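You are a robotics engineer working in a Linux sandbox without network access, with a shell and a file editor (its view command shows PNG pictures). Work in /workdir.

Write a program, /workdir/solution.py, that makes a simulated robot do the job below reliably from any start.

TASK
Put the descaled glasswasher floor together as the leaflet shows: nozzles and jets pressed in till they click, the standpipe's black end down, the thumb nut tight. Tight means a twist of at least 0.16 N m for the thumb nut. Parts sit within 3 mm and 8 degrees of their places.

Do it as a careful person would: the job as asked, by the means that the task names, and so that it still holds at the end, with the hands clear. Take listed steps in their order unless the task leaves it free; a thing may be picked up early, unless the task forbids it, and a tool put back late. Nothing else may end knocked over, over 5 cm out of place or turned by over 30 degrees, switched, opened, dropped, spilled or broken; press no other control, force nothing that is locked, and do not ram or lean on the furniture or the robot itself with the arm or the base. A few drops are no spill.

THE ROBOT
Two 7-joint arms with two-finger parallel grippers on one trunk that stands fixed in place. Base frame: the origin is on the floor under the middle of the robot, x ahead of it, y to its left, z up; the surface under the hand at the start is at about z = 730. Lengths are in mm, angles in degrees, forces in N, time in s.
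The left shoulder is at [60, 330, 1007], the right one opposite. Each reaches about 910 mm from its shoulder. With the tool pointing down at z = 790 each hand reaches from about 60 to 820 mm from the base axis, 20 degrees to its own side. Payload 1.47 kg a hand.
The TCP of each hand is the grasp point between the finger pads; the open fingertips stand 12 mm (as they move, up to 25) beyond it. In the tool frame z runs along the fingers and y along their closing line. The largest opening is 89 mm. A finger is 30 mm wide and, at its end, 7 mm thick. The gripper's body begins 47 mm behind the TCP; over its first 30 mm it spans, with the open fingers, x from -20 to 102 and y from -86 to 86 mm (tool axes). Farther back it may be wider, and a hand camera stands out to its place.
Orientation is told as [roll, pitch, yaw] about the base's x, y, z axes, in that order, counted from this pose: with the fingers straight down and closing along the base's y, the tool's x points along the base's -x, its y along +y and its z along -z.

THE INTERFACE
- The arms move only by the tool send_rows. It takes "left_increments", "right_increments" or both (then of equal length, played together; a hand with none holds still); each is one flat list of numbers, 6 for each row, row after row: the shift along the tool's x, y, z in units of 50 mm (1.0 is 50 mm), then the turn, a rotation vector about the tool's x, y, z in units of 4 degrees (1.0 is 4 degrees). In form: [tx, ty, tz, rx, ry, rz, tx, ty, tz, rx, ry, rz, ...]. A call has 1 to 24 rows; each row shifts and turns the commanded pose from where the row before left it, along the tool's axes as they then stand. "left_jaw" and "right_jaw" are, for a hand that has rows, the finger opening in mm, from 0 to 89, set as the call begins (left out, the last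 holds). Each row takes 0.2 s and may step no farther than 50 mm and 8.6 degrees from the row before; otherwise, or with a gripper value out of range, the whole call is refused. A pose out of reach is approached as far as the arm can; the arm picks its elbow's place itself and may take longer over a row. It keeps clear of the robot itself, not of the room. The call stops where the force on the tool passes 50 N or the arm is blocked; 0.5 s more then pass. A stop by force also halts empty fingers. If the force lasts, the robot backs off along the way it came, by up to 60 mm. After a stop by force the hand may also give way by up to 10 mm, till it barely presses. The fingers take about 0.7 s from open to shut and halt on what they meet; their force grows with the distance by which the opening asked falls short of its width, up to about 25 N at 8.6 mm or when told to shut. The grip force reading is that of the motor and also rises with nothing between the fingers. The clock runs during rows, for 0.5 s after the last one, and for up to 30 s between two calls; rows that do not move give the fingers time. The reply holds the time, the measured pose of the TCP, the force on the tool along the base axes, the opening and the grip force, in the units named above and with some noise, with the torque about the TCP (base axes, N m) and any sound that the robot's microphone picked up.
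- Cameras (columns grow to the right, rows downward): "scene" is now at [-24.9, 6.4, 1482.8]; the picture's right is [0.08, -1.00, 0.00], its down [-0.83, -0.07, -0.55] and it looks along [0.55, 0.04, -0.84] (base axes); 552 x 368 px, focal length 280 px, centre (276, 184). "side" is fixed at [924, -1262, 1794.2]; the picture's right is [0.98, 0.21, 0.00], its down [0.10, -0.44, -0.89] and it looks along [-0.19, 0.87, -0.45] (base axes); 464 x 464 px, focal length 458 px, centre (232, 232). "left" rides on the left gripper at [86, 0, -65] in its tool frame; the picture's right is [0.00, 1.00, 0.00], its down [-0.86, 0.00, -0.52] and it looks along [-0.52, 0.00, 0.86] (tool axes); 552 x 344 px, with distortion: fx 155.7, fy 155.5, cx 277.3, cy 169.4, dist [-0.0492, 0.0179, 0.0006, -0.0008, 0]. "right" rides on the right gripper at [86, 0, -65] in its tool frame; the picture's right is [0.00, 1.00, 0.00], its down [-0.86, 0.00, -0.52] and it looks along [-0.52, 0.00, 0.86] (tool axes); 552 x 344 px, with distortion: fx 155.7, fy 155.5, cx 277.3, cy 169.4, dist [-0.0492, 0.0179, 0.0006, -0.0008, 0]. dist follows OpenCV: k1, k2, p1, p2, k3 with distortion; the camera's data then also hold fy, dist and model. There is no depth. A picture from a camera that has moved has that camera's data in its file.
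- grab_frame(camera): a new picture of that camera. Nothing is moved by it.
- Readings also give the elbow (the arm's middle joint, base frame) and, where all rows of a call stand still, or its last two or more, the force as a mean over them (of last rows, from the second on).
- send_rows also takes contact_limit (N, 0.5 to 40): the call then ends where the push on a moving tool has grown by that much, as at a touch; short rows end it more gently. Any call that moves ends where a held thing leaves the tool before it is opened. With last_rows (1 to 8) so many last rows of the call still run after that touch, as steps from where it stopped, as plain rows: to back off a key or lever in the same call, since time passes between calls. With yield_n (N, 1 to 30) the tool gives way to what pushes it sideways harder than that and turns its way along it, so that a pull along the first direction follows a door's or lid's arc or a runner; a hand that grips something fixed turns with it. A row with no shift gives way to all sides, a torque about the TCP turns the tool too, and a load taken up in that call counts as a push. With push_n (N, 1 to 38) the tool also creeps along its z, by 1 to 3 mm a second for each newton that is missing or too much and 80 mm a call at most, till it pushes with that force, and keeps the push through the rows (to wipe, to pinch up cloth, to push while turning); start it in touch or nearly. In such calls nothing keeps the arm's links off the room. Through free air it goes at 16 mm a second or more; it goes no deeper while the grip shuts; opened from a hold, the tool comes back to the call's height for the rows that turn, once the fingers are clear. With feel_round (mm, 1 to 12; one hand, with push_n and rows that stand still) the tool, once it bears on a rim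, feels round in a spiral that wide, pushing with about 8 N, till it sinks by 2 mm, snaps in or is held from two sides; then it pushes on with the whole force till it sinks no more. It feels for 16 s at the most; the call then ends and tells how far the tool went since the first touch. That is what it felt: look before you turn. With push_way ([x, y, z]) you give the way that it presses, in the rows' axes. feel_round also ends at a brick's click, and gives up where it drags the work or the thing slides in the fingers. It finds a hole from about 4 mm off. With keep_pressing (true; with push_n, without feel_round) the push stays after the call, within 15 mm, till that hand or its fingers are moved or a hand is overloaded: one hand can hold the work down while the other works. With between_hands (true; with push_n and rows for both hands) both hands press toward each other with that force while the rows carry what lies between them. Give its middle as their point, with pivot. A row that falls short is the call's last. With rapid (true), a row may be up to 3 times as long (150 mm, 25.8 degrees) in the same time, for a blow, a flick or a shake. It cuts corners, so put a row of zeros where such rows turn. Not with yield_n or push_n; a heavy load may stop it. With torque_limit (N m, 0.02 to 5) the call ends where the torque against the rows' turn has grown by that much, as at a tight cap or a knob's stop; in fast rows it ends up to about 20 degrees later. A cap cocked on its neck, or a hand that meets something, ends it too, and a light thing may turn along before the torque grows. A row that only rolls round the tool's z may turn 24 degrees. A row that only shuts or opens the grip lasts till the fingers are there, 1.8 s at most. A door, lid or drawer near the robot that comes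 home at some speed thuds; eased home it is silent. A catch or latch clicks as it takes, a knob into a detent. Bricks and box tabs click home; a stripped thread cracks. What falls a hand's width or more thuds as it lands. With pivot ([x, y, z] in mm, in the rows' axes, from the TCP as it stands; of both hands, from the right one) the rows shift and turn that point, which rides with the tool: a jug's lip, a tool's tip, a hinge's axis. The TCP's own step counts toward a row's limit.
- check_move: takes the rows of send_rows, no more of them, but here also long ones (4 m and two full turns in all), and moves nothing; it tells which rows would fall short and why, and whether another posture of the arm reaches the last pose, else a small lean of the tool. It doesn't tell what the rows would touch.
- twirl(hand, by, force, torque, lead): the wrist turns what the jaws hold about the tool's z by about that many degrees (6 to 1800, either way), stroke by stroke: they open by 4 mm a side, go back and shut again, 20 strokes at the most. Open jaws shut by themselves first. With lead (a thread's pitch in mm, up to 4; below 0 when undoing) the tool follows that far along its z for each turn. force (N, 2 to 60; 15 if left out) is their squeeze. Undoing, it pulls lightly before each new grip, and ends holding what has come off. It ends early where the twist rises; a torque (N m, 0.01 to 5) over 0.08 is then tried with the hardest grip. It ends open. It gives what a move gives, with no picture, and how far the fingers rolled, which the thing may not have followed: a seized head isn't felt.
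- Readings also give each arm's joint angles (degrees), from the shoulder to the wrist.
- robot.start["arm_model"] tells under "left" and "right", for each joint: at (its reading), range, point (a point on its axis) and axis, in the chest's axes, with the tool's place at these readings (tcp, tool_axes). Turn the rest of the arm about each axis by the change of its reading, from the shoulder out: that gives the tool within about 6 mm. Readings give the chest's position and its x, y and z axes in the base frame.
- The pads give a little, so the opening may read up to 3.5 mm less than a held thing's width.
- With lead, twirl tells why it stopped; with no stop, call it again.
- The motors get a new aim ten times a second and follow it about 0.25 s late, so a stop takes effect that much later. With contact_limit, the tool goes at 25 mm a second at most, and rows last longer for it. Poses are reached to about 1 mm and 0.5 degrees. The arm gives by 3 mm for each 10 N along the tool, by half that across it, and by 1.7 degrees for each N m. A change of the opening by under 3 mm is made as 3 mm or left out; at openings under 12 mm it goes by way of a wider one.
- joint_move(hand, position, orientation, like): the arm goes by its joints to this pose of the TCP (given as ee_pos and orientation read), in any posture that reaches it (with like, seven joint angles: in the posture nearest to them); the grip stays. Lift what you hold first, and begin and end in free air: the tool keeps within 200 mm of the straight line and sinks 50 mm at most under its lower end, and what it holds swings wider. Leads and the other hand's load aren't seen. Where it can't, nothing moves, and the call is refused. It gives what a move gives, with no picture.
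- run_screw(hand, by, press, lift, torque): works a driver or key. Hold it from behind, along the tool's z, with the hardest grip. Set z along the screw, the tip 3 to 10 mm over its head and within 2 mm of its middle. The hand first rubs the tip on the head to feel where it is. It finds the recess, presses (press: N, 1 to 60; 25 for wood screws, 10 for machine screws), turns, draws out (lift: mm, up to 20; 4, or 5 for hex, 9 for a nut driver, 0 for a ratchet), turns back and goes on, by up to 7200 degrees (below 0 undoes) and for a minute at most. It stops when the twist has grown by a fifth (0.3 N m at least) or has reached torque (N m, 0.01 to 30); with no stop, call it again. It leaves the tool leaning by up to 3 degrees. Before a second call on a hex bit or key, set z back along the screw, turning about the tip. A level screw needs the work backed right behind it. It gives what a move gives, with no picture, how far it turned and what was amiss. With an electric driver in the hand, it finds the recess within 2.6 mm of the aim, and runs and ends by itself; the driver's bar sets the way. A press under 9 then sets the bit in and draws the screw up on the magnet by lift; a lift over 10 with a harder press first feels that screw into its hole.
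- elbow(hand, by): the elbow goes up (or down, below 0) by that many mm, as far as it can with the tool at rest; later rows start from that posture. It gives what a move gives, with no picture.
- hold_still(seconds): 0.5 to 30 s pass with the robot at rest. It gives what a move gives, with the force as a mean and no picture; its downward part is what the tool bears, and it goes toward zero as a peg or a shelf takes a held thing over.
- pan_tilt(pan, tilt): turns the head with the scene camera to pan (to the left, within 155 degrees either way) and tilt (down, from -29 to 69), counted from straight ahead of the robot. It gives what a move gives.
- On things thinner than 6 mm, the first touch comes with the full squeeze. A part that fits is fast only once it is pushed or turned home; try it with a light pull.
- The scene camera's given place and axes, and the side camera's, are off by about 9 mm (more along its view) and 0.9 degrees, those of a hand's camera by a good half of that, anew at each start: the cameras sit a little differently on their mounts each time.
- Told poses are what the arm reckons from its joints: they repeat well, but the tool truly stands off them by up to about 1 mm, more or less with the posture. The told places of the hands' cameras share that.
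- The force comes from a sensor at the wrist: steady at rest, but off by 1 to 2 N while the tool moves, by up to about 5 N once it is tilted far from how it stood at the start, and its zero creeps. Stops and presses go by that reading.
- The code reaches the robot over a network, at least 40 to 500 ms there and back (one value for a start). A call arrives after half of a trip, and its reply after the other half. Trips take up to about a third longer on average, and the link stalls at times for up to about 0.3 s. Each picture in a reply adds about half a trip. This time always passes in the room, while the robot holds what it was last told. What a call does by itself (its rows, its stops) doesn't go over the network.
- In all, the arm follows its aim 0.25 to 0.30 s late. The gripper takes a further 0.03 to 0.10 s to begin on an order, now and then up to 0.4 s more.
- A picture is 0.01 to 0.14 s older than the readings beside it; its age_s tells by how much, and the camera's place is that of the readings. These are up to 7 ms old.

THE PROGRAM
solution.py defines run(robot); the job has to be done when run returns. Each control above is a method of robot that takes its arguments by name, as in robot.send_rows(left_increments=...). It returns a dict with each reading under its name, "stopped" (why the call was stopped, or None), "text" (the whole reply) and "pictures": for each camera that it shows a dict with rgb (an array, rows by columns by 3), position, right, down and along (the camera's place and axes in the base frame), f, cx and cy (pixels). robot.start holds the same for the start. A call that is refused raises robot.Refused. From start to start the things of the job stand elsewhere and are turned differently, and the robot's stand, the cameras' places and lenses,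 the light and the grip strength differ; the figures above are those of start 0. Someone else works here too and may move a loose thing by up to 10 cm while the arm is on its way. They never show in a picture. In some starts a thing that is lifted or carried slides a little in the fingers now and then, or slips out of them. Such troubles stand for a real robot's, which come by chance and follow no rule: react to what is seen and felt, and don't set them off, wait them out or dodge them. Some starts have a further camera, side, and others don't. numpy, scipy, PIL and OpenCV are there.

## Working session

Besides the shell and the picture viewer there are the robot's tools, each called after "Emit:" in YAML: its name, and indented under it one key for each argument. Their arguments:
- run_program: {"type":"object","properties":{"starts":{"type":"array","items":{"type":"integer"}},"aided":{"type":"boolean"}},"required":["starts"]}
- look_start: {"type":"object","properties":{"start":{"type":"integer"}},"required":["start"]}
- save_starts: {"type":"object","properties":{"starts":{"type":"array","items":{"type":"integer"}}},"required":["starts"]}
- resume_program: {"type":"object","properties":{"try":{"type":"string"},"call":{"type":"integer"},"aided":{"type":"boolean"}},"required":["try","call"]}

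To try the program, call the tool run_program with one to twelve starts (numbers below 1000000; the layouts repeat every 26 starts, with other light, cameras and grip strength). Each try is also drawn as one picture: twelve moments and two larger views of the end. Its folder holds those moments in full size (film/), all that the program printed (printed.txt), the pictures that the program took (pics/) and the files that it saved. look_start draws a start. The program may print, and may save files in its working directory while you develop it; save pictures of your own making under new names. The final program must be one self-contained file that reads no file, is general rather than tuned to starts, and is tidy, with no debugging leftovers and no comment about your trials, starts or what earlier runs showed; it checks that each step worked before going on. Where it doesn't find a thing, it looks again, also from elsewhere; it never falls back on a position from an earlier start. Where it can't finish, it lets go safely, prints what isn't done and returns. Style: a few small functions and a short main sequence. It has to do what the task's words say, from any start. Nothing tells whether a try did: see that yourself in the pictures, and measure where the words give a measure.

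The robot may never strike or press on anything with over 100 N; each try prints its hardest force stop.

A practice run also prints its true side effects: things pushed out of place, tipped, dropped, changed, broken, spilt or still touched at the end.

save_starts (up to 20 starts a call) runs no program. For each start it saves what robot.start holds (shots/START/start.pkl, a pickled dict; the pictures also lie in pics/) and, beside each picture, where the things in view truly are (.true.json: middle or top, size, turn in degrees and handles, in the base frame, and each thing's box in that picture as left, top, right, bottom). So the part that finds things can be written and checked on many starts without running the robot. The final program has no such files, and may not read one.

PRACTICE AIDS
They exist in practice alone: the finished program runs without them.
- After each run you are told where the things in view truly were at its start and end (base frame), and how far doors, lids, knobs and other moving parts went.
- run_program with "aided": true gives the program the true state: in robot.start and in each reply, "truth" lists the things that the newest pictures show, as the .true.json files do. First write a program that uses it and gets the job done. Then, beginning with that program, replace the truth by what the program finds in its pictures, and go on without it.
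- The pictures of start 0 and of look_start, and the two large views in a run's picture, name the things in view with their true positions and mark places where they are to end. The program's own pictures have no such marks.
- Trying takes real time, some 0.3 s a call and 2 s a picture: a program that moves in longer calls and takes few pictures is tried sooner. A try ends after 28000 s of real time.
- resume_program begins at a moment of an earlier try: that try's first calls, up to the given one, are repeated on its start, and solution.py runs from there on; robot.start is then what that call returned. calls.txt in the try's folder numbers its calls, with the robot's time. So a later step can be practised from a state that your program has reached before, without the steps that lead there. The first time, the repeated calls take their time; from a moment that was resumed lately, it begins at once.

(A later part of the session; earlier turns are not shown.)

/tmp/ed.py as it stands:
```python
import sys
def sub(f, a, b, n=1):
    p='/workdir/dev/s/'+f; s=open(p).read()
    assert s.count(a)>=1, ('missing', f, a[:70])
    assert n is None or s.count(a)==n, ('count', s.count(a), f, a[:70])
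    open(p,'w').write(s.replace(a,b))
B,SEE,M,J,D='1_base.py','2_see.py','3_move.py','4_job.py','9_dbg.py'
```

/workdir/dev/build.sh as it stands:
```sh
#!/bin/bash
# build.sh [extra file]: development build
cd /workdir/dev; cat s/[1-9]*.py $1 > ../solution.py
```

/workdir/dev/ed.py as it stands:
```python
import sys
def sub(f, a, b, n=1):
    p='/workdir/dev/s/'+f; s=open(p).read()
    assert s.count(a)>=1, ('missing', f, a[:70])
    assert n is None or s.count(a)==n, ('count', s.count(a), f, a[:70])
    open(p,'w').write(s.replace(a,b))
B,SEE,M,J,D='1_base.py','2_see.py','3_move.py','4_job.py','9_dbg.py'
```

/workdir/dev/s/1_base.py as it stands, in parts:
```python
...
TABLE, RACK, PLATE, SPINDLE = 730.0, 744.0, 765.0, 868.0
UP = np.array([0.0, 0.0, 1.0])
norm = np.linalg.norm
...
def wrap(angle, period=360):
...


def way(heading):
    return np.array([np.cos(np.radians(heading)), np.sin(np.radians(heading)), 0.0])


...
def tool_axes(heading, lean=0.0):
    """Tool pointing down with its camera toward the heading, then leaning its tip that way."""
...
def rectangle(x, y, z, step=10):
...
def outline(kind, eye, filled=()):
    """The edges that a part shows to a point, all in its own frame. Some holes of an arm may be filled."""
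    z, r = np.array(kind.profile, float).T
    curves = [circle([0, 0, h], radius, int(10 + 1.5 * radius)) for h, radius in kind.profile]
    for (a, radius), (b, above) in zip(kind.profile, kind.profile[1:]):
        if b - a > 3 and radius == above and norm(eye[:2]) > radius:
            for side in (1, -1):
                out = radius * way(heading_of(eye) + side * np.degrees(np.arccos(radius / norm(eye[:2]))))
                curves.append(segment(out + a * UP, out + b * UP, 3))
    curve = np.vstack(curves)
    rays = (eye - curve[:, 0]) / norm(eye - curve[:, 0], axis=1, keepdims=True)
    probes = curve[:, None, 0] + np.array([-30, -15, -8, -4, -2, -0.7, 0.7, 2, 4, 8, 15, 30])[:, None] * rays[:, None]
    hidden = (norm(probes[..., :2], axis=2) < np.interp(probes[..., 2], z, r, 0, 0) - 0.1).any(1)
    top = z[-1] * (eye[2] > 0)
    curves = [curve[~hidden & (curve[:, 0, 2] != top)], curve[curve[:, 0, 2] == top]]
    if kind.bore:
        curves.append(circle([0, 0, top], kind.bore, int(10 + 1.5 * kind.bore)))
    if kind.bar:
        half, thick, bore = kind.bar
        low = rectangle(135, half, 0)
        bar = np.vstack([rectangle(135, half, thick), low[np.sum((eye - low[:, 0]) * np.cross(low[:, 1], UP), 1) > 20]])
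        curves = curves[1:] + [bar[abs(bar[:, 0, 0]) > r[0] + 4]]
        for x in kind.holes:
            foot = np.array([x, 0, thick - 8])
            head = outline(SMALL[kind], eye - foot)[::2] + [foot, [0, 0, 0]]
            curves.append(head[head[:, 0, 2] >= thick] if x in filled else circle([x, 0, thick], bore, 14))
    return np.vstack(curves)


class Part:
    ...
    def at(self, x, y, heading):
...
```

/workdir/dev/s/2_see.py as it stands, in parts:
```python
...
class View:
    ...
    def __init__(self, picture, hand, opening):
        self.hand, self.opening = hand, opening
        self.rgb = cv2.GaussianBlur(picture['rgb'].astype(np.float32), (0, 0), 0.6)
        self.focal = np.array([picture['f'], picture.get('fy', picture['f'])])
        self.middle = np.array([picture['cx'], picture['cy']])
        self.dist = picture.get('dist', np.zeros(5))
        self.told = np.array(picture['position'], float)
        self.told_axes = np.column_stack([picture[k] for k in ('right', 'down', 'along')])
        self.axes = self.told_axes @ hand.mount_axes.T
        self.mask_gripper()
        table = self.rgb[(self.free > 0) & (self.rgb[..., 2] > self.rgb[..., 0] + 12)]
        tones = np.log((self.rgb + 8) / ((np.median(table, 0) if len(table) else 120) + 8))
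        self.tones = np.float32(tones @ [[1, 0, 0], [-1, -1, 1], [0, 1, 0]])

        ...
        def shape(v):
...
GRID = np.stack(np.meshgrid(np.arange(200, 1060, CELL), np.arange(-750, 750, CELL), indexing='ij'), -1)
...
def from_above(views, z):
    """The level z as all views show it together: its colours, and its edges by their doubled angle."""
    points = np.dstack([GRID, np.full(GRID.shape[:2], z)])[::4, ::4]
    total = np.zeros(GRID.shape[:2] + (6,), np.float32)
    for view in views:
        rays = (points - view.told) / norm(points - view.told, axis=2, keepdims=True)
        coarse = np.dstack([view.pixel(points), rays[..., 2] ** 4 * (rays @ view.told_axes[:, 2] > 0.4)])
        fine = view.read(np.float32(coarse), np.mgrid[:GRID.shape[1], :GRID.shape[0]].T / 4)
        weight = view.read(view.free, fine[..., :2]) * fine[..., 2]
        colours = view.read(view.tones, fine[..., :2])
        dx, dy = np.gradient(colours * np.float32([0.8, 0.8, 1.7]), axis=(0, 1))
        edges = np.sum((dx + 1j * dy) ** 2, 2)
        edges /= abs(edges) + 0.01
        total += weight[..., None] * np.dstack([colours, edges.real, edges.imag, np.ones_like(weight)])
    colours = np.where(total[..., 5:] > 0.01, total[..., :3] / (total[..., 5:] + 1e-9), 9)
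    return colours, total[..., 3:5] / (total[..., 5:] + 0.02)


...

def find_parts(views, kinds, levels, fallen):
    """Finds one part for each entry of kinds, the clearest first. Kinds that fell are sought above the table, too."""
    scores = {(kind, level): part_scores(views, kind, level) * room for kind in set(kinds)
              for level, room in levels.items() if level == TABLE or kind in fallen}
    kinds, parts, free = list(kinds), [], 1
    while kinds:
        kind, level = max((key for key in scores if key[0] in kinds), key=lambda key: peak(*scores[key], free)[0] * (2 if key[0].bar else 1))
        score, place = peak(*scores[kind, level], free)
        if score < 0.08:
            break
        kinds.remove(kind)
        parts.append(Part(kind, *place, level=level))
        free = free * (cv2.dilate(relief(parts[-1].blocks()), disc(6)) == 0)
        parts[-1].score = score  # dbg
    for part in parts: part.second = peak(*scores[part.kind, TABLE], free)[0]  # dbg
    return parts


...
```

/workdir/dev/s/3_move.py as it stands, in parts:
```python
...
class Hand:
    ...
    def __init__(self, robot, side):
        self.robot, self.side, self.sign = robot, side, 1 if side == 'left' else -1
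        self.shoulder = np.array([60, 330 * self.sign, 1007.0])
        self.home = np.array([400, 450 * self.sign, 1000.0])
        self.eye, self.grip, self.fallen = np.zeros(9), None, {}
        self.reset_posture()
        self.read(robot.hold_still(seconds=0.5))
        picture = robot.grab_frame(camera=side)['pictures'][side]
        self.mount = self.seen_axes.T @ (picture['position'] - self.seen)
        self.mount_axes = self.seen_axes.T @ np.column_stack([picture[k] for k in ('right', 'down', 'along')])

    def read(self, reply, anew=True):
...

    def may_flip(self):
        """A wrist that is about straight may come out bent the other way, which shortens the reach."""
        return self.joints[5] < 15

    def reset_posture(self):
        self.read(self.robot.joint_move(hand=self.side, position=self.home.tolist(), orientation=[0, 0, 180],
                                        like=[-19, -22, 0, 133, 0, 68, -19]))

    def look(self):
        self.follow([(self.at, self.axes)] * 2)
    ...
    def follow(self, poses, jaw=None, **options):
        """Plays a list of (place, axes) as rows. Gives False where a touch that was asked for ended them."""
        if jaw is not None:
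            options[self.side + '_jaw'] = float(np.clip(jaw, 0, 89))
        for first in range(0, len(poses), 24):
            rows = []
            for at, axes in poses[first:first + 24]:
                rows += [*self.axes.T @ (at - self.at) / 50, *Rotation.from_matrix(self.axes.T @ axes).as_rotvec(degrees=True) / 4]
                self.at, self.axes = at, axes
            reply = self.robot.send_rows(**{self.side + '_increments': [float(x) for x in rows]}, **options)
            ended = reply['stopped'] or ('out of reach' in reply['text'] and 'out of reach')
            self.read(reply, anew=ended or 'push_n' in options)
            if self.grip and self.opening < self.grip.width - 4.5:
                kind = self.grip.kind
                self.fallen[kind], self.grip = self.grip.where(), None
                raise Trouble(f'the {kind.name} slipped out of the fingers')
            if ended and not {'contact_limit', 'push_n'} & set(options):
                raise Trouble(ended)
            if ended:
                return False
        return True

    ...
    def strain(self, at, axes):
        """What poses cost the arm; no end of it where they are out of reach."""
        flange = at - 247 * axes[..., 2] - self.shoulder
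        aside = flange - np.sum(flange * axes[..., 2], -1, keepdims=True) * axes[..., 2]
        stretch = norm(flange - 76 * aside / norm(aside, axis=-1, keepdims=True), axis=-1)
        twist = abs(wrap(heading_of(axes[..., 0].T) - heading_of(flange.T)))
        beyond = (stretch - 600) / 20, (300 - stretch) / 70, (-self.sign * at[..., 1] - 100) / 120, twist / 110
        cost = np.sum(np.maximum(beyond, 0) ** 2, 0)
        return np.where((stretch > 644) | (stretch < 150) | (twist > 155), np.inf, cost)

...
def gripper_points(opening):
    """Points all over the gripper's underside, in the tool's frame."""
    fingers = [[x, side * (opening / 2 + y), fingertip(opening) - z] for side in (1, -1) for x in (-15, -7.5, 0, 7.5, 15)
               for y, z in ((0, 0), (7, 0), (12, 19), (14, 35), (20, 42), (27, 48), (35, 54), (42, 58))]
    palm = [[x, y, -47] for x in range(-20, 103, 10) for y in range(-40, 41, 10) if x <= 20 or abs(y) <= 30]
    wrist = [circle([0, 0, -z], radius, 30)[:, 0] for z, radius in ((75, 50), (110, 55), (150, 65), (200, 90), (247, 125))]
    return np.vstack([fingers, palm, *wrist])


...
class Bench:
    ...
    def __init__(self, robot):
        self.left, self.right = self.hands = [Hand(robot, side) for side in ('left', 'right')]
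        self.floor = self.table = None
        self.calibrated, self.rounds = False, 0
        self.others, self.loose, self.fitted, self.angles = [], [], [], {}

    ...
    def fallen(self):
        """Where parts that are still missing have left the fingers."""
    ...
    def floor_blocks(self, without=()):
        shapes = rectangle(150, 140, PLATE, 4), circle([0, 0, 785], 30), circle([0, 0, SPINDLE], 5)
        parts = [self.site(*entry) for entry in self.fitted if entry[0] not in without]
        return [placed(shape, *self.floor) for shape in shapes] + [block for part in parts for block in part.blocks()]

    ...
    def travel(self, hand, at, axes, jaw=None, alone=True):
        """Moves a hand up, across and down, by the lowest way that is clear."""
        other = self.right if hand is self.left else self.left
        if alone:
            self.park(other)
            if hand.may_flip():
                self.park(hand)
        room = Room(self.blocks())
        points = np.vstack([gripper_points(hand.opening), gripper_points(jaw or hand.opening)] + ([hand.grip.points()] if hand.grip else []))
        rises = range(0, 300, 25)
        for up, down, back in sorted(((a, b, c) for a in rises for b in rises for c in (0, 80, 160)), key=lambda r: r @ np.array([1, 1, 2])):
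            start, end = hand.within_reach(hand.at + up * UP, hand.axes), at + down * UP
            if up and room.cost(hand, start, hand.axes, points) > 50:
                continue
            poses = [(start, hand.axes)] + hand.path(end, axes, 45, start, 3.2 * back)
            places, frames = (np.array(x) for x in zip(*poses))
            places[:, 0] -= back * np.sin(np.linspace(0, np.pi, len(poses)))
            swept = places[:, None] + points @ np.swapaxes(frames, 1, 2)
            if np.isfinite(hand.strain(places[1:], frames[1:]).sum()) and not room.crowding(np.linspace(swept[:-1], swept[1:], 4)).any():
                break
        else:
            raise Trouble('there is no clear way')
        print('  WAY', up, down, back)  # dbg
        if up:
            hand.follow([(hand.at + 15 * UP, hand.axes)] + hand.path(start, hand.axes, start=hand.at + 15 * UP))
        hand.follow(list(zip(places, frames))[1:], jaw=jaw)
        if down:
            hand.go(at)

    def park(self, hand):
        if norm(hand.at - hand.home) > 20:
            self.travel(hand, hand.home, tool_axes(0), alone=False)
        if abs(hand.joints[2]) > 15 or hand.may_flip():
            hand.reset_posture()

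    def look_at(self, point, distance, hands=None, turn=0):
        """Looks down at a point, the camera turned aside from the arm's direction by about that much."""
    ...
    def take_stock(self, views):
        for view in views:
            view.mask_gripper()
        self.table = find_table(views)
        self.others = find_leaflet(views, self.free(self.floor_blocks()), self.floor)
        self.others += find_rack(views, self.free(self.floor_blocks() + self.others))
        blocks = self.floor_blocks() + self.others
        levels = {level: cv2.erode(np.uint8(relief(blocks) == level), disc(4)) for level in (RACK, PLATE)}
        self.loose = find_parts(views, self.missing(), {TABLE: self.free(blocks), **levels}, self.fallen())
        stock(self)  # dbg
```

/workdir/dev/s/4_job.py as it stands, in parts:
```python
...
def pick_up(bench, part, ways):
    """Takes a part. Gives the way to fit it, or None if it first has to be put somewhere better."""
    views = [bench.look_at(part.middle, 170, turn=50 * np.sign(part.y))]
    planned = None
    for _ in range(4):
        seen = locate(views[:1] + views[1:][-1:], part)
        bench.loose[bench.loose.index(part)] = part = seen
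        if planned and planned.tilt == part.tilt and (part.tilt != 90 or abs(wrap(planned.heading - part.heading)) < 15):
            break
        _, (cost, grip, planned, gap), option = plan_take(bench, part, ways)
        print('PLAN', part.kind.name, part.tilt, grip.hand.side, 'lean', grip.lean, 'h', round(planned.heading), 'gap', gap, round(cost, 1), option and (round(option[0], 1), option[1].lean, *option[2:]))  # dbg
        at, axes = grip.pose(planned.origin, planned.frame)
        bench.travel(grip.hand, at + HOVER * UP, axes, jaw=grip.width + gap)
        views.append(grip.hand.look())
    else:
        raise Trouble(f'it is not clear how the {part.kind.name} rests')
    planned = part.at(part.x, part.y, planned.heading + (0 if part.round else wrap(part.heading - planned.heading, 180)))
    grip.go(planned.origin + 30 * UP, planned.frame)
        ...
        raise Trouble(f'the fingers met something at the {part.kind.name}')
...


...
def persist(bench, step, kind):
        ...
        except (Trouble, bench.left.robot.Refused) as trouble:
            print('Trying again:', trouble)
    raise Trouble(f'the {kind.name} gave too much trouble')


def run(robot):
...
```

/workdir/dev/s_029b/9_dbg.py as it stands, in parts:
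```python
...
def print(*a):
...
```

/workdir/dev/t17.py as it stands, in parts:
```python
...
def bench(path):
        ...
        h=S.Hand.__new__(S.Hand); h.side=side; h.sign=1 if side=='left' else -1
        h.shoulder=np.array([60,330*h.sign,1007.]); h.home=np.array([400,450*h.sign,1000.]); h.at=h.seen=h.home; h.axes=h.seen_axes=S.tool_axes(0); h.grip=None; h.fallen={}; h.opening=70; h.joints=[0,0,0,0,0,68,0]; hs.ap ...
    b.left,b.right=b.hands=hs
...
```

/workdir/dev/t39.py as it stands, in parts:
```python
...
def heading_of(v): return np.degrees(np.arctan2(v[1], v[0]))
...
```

```bash
cd /workdir/dev && cp -r s s_031 && cat resume.py && for r in 59 47 38 36; do python3 t17.py ../runs/031_start$r/state0.pkl > /tmp/old$r.txt 2>&1 & done; wait; cat > /tmp/e.py <<'EOF'
from ed import *
sub(M, '''        self.eye, self.grip, self.fallen = np.zeros(9), None, {}
''', '''        self.eye, self.grip, self.fallen, self.shunned = np.zeros(9), None, {}, []
        self.aim = self.home, tool_axes(0)
''')
sub(M, '''    def may_flip(self):
        """A wrist that is about straight may come out bent the other way, which shortens the reach."""
        return self.joints[5] < 15

    def reset_posture(self):
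        self.read(self.robot.joint_move(hand=self.side, position=self.home.tolist(), orientation=[0, 0, 180],
                                        like=[-19, -22, 0, 133, 0, 68, -19]))
''', '''    def reset_posture(self):
        with suppress(self.robot.Refused):
            self.read(self.robot.joint_move(hand=self.side, position=self.home.tolist(), orientation=[0, 0, 180],
                                            like=[-19, -22, 0, 133, 0, 68, -19]))
''')
sub(M, '''        if jaw is not None:
            options[self.side + '_jaw'] = float(np.clip(jaw, 0, 89))
''', '''        self.aim = poses[-1]
        if jaw is not None:
            options[self.side + '_jaw'] = float(np.clip(jaw, 0, 89))
''')
sub(M, '''        flange = at - 247 * axes[..., 2] - self.shoulder
        aside = flange - np.sum(flange * axes[..., 2], -1, keepdims=True) * axes[..., 2]
        stretch = norm(flange - 76 * aside / norm(aside, axis=-1, keepdims=True), axis=-1)
        twist = abs(wrap(heading_of(axes[..., 0].T) - heading_of(flange.T)))
        beyond = (stretch - 600) / 20, (300 - stretch) / 70, (-self.sign * at[..., 1] - 100) / 120, twist / 110
        cost = np.sum(np.maximum(beyond, 0) ** 2, 0)
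''', '''        tool = axes[..., 2]
        flange = at - 247 * tool - self.shoulder
        wrist = flange - 76 * unit(flange - np.vecdot(flange, tool)[..., None] * tool)
        stretch, outward = norm(wrist, axis=-1), unit(wrist * [1, 1, 0])
        dip = 13 + np.degrees(np.arccos(np.minimum(stretch / 702 + 49 / stretch, 1)) - np.arcsin(wrist[..., 2] / stretch))
        bend = 90 - dip - 60 * np.vecdot(tool, outward) + 30 * abs(np.vecdot(tool, np.cross(UP, outward)))
        twist = abs(wrap(heading_of(axes[..., 0].T) - heading_of(flange.T)))
        beyond = (stretch - 600) / 20, (300 - stretch) / 70, (20 - bend) / 6, (-self.sign * at[..., 1] - 100) / 120, twist / 110
        cost = np.sum(np.maximum(beyond, 0) ** 2, 0)
        for place, frame in self.shunned:
            cost = cost + 12 * ((norm(at - place, axis=-1) < 25) & (np.sum(axes * frame, (-2, -1)) > 2.95))
''')
sub(B, '''def way(heading):''', '''def unit(v):
    return v / norm(v, axis=-1, keepdims=True)


def way(heading):''')
sub(B, "rays = (eye - curve[:, 0]) / norm(eye - curve[:, 0], axis=1, keepdims=True)", "rays = unit(eye - curve[:, 0])")
sub(SEE, "rays = (points - view.told) / norm(points - view.told, axis=2, keepdims=True)", "rays = unit(points - view.told)")
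sub(M, "((0, 0), (7, 0), (12, 19), (14, 35),", "((0, 0), (7, 0), (12, 8), (13, 19), (14, 35),")
sub(M, '''            if hand.may_flip():
                self.park(hand)
''', '''            if hand.joints[5] < 0 and not hand.grip:    # a wrist that is bent the other way shortens the reach
                self.park(hand)
''')
sub(M, "if abs(hand.joints[2]) > 15 or hand.may_flip():", "if (abs(hand.joints[2]) > 15 or hand.joints[5] < 0) and not hand.grip:")
sub(M, '''        shapes = rectangle(150, 140, PLATE, 4), circle''', '''        if self.floor is None:
            return []
        shapes = rectangle(150, 140, PLATE, 4), circle''')
sub(SEE, "(self.rgb[..., 2] > self.rgb[..., 0] + 12)]", "(self.rgb[..., 2] > np.maximum(self.rgb[..., 0] + 12, self.rgb[..., 1]))]")
# trust
sub(M, '''        self.calibrated, self.rounds = False, 0
''', '''        self.calibrated, self.rounds, self.trust = False, 0, np.ones(GRID.shape[:2])
''')
sub(M, "**levels}, self.fallen())", "**levels}, self.fallen(), self.trust)")
sub(SEE, '''def find_parts(views, kinds, levels, fallen):
    """Finds one part for each entry of kinds, the clearest first. Kinds that fell are sought above the table, too."""
''', '''def find_parts(views, kinds, levels, fallen, trust):
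    """Finds one part for each entry of kinds, the clearest first. Kinds that fell are sought above the table, too."""
''')
sub(SEE, '''    kinds, parts, free = list(kinds), [], 1
''', '''    scores = {key: found * (found[0] > 0.08) for key, found in scores.items()}
    kinds, parts, free = list(kinds), [], trust
''')
sub(SEE, "        if score < 0.08:\n            break", "        if not score:\n            break")
sub(J, '''    views = [bench.look_at(part.middle, 170, turn=50 * np.sign(part.y))]
''', '''    bench.trust[norm(GRID - part.middle[:2], axis=2) < 15] *= 0.75     # so that a false find gives way to the next best
    views = [bench.look_at(part.middle, 170, turn=50 * np.sign(part.y))]
''')
sub(J, '''            print('Trying again:', trouble)
''', '''            print('Trying again:', trouble)
            for hand in bench.hands:
                hand.shunned.append(hand.aim)
''')
EOF
python3 /tmp/e.py; python3 -c "import numpy; print(numpy.__version__)"; sed -i 's/h.fallen={};/h.fallen={}; h.shunned=[];/' t17.py; for r in 59 47 38 36; do python3 t17.py ../runs/031_start$r/state0.pkl > /tmp/new$r.txt 2>&1 & done; wait; for r in 59 47 38 36; do echo == $r; diff <(sed 's/ t [0-9. ]*$//' /tmp/old$r.txt) <(sed 's/ t [0-9. ]*$//' /tmp/new$r.txt) | grep '^[<>]' | cut -c1-120; done
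```

```text
def restore(bench, path):
    d = pickle.load(open(path, 'rb')); K = {k.name: k for k in KINDS}
    bench.floor, bench.table, bench.others = d['floor'], d['table'], d['others']
    bench.angles = {K[k]: v for k, v in d['angles'].items()}
    bench.fitted = [(K[k], s) for k, s in d['fitted']]
    bench.loose = [Part(K[p[0]], *p[1:]) for p in d['loose']]
    for p in bench.loose: p.score = p.second = 0
    for h, v in zip(bench.hands, d['hands']): h.eye, h.mount, h.mount_axes = v
_init = Bench.__init__
def _new(self, robot):
    _init(self, robot); restore(self, STATE); self.calibrated = True
Bench.__init__ = _new
2.3.5
== 59
< filter cup (804,-218) cost 6.8 minway 3.5 right lean 40 take 0.0 h15 gap16 fit 6.8 (-100, -85) 30
> filter cup (804,-218) cost 7.7 minway 3.5 right lean 40 take 0.3 h45 gap16 fit 7.4 (-100, -85) 30
< strainer lid (602,-380) cost 6.5 minway 3.4 right lean 40 take 0.0 h0 gap16 fit 6.5 (-100, -85) 30
< bush (862,-438) cost 5.0 minway 1.8 right lean 40 take 0.0 h345 gap16 fit 5.0 (0, 0) 30
< wash arm (642,208) cost 4.8 minway 3.5 left lean 20 take 0.0 h355 gap16 fit 4.7 (0, 0) 280
< nozzle (668,476) cost 2.2 minway 1.8 left lean 20 take 0.0 h15 gap16 fit 2.2 (-115, 0) 370
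< nozzle (792,386) cost 3.5 minway 1.8 left lean 20 take 0.0 h0 gap16 fit 3.5 (-60, 0) 370
< nozzle (594,534) cost 5.0 minway 1.8 left lean 30 take 0.0 h15 gap16 fit 5.0 (60, 0) 370
< nozzle (496,500) cost 7.8 minway 1.8 left lean 40 take 0.6 h345 gap16 fit 7.3 (115, 0) 370
> strainer lid (602,-380) cost 7.7 minway 3.4 right lean 40 take 0.7 h45 gap16 fit 7.0 (-100, -85) 30
> bush (862,-438) cost 5.5 minway 1.8 right lean 40 take 0.2 h330 gap16 fit 5.3 (0, 0) 60
> wash arm (642,208) cost 7.1 minway 3.5 left lean 10 take 0.0 h355 gap16 fit 7.1 (0, 0) 280
> nozzle (792,386) cost 2.2 minway 1.8 left lean 20 take 0.0 h0 gap16 fit 2.2 (-115, 0) 370
> nozzle (668,476) cost 3.7 minway 1.8 left lean 20 take 0.1 h30 gap16 fit 3.6 (-60, 0) 370
> nozzle (594,534) cost 5.6 minway 1.8 left lean 30 take 0.6 h330 gap16 fit 5.0 (60, 0) 370
> nozzle (496,500) cost 8.1 minway 1.8 left lean 40 take 0.9 h75 gap16 fit 7.3 (115, 0) 370
< rinse arm (602,292) cost 3.5 minway 3.0 left lean 20 take 0.5 h3 gap16 fit 3.0 (0, 0) 300
< jet (450,118) cost 2.1 minway 2.0 right lean 20 take 0.1 h45 gap16 fit 2.0 (-112, 0) 390
> rinse arm (602,292) cost 5.1 minway 3.0 left lean 10 take 1.5 h3 gap10 fit 3.7 (0, 0) 300
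> jet (450,118) cost 2.2 minway 2.0 right lean 10 take 0.1 h45 gap16 fit 2.2 (-112, 0) 390
< jet (458,454) cost 10.3 minway 2.1 left lean 40 take 1.2 h75 gap16 fit 9.1 (55, 0) 375
> jet (458,454) cost 10.4 minway 2.1 left lean 40 take 1.2 h75 gap16 fit 9.2 (55, 0) 375
< washer (524,-204) cost 3.0 minway 3.0 right lean 10 take 0.0 h15 gap16 fit 3.0 (0, 0) 30
< thumb nut (452,-142) cost 8.5 minway 8.5 right lean 6 take 0.0 h30 gap16 fit 8.5 (0, 0) 30
> washer (524,-204) cost 3.2 minway 3.0 right lean 10 take 0.2 h45 gap16 fit 3.0 (0, 0) 30
> thumb nut (452,-142) cost 8.6 minway 8.5 right lean 6 take 0.1 h45 gap16 fit 8.5 (0, 0) 30
== 47
< nozzle (606,320) cost 2.1 minway 2.1 left lean 20 take 0.0 h0 gap16 fit 2.1 (115, 0) -50
< nozzle (492,348) cost 3.1 minway 2.2 left lean 10 take 0.0 h0 gap16 fit 3.1 (60, 0) -50
< nozzle (476,600) cost 4.0 minway 2.2 left lean 10 take 0.0 h30 gap16 fit 4.0 (-115, 0) -50
< nozzle (812,32) cost 6.6 minway 3.8 left lean 40 take 0.0 h345 gap16 fit 6.6 (-60, 0) -50
< spacer (446,-332) cost 4.4 minway 3.0 right lean 10 take 1.4 h75 gap16 fit 3.0 (0, 0) 30
> nozzle (606,320) cost 2.6 minway 2.1 left lean 20 take 0.5 h45 gap16 fit 2.1 (115, 0) -50
> nozzle (476,600) cost 3.2 minway 2.2 left lean 10 take 0.0 h45 gap16 fit 3.1 (60, 0) -50
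> nozzle (492,348) cost 4.3 minway 2.2 left lean 10 take 0.3 h330 gap16 fit 4.0 (-115, 0) -50
> nozzle (812,32) cost 8.8 minway 3.8 left lean 30 take 1.7 h345 gap16 fit 7.1 (-60, 0) -50
> spacer (446,-332) cost 4.5 minway 3.0 right lean 10 take 1.5 h75 gap16 fit 3.0 (0, 0) 30
< jet (556,178) cost 5.2 minway 1.1 right lean 30 take 1.8 h90 gap16 fit 3.4 (112, 0) 390
< jet (786,280) cost 11.7 minway 2.2 left lean 40 take 0.0 h0 gap16 fit 11.7 (55, 0) 375
> jet (556,178) cost 5.3 minway 1.1 right lean 20 take 3.2 h90 gap16 fit 2.1 (112, 0) 390
> jet (786,280) cost 12.0 minway 2.2 left lean 40 take 0.3 h30 gap16 fit 11.7 (55, 0) 375
== 38
< wash arm (556,266) cost 1.6 minway 0.9 left lean 0 take 0.6 h1 gap16 fit 0.9 (0, 0) 300
> wash arm (556,266) cost 1.7 minway 0.9 left lean 0 take 0.8 h1 gap16 fit 0.9 (0, 0) 300
< rinse arm (544,356) cost 8.1 minway 0.6 left lean 0 take 7.4 h0 gap10 fit 0.6 (0, 0) 310
> rinse arm (544,356) cost 39.9 minway 0.6 left lean 10 take 38.1 h0 gap10 fit 1.7 (0, 0) 310
== 36
< filter cup (794,-394) cost 2.9 minway 0.9 right lean 20 take 0.0 h0 gap16 fit 2.9 (-100, -85) 30
> filter cup (794,-394) cost 2.9 minway 0.9 right lean 20 take 0.0 h0 gap16 fit 2.9 (-100, -85) 45
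< wash arm (632,156) cost 9.1 minway 1.6 left lean 10 take 5.9 h3 gap10 fit 3.1 (0, 0) 270
< nozzle (498,462) cost 1.7 minway 1.4 left lean 10 take 0.0 h15 gap16 fit 1.7 (-115, 0) 360
< nozzle (446,404) cost 3.3 minway 1.4 left lean 10 take 0.1 h15 gap16 fit 3.1 (-60, 0) 360
< nozzle (704,420) cost 3.8 minway 1.4 left lean 20 take 0.2 h15 gap16 fit 3.6 (60, 0) 360
< nozzle (830,264) cost 4.3 minway 1.4 left lean 30 take 0.0 h0 gap16 fit 4.3 (115, 0) 360
< spacer (438,-212) cost 3.3 minway 3.1 right lean 10 take 0.2 h15 gap16 fit 3.1 (0, 0) 30
< rinse arm (578,238) cost 1.7 minway 1.6 left lean 10 take 0.0 h358 gap16 fit 1.7 (0, 0) 310
> wash arm (632,156) cost 12.2 minway 1.6 left lean 10 take 9.1 h3 gap10 fit 3.1 (0, 0) 270
> nozzle (498,462) cost 1.9 minway 1.4 left lean 10 take 0.2 h45 gap16 fit 1.7 (-115, 0) 360
> nozzle (704,420) cost 3.5 minway 1.4 left lean 10 take 0.4 h15 gap16 fit 3.2 (-60, 0) 360
> nozzle (830,264) cost 4.4 minway 1.4 left lean 30 take 0.0 h345 gap16 fit 4.3 (115, 0) 360
> nozzle (446,404) cost 4.6 minway 2.9 left lean 20 take 0.9 h315 gap16 fit 3.6 (60, 0) 360
> spacer (438,-212) cost 3.6 minway 3.1 right lean 0 take 0.0 h15 gap16 fit 3.6 (0, 0) 30
> rinse arm (578,238) cost 2.0 minway 1.6 left lean 10 take 0.3 h358 gap16 fit 1.7 (0, 0) 310
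< jet (778,256) cost 10.0 minway 2.2 left lean 40 take 0.0 h0 gap16 fit 10.0 (55, 0) 385
> jet (778,256) cost 10.4 minway 2.2 left lean 40 take 0.3 h30 gap16 fit 10.1 (55, 0) 385
```

```bash
cd /workdir/dev && ./build.sh && python3 -c "import ast;ast.parse(open('/workdir/solution.py').read())"
```

```text
(no output)
```

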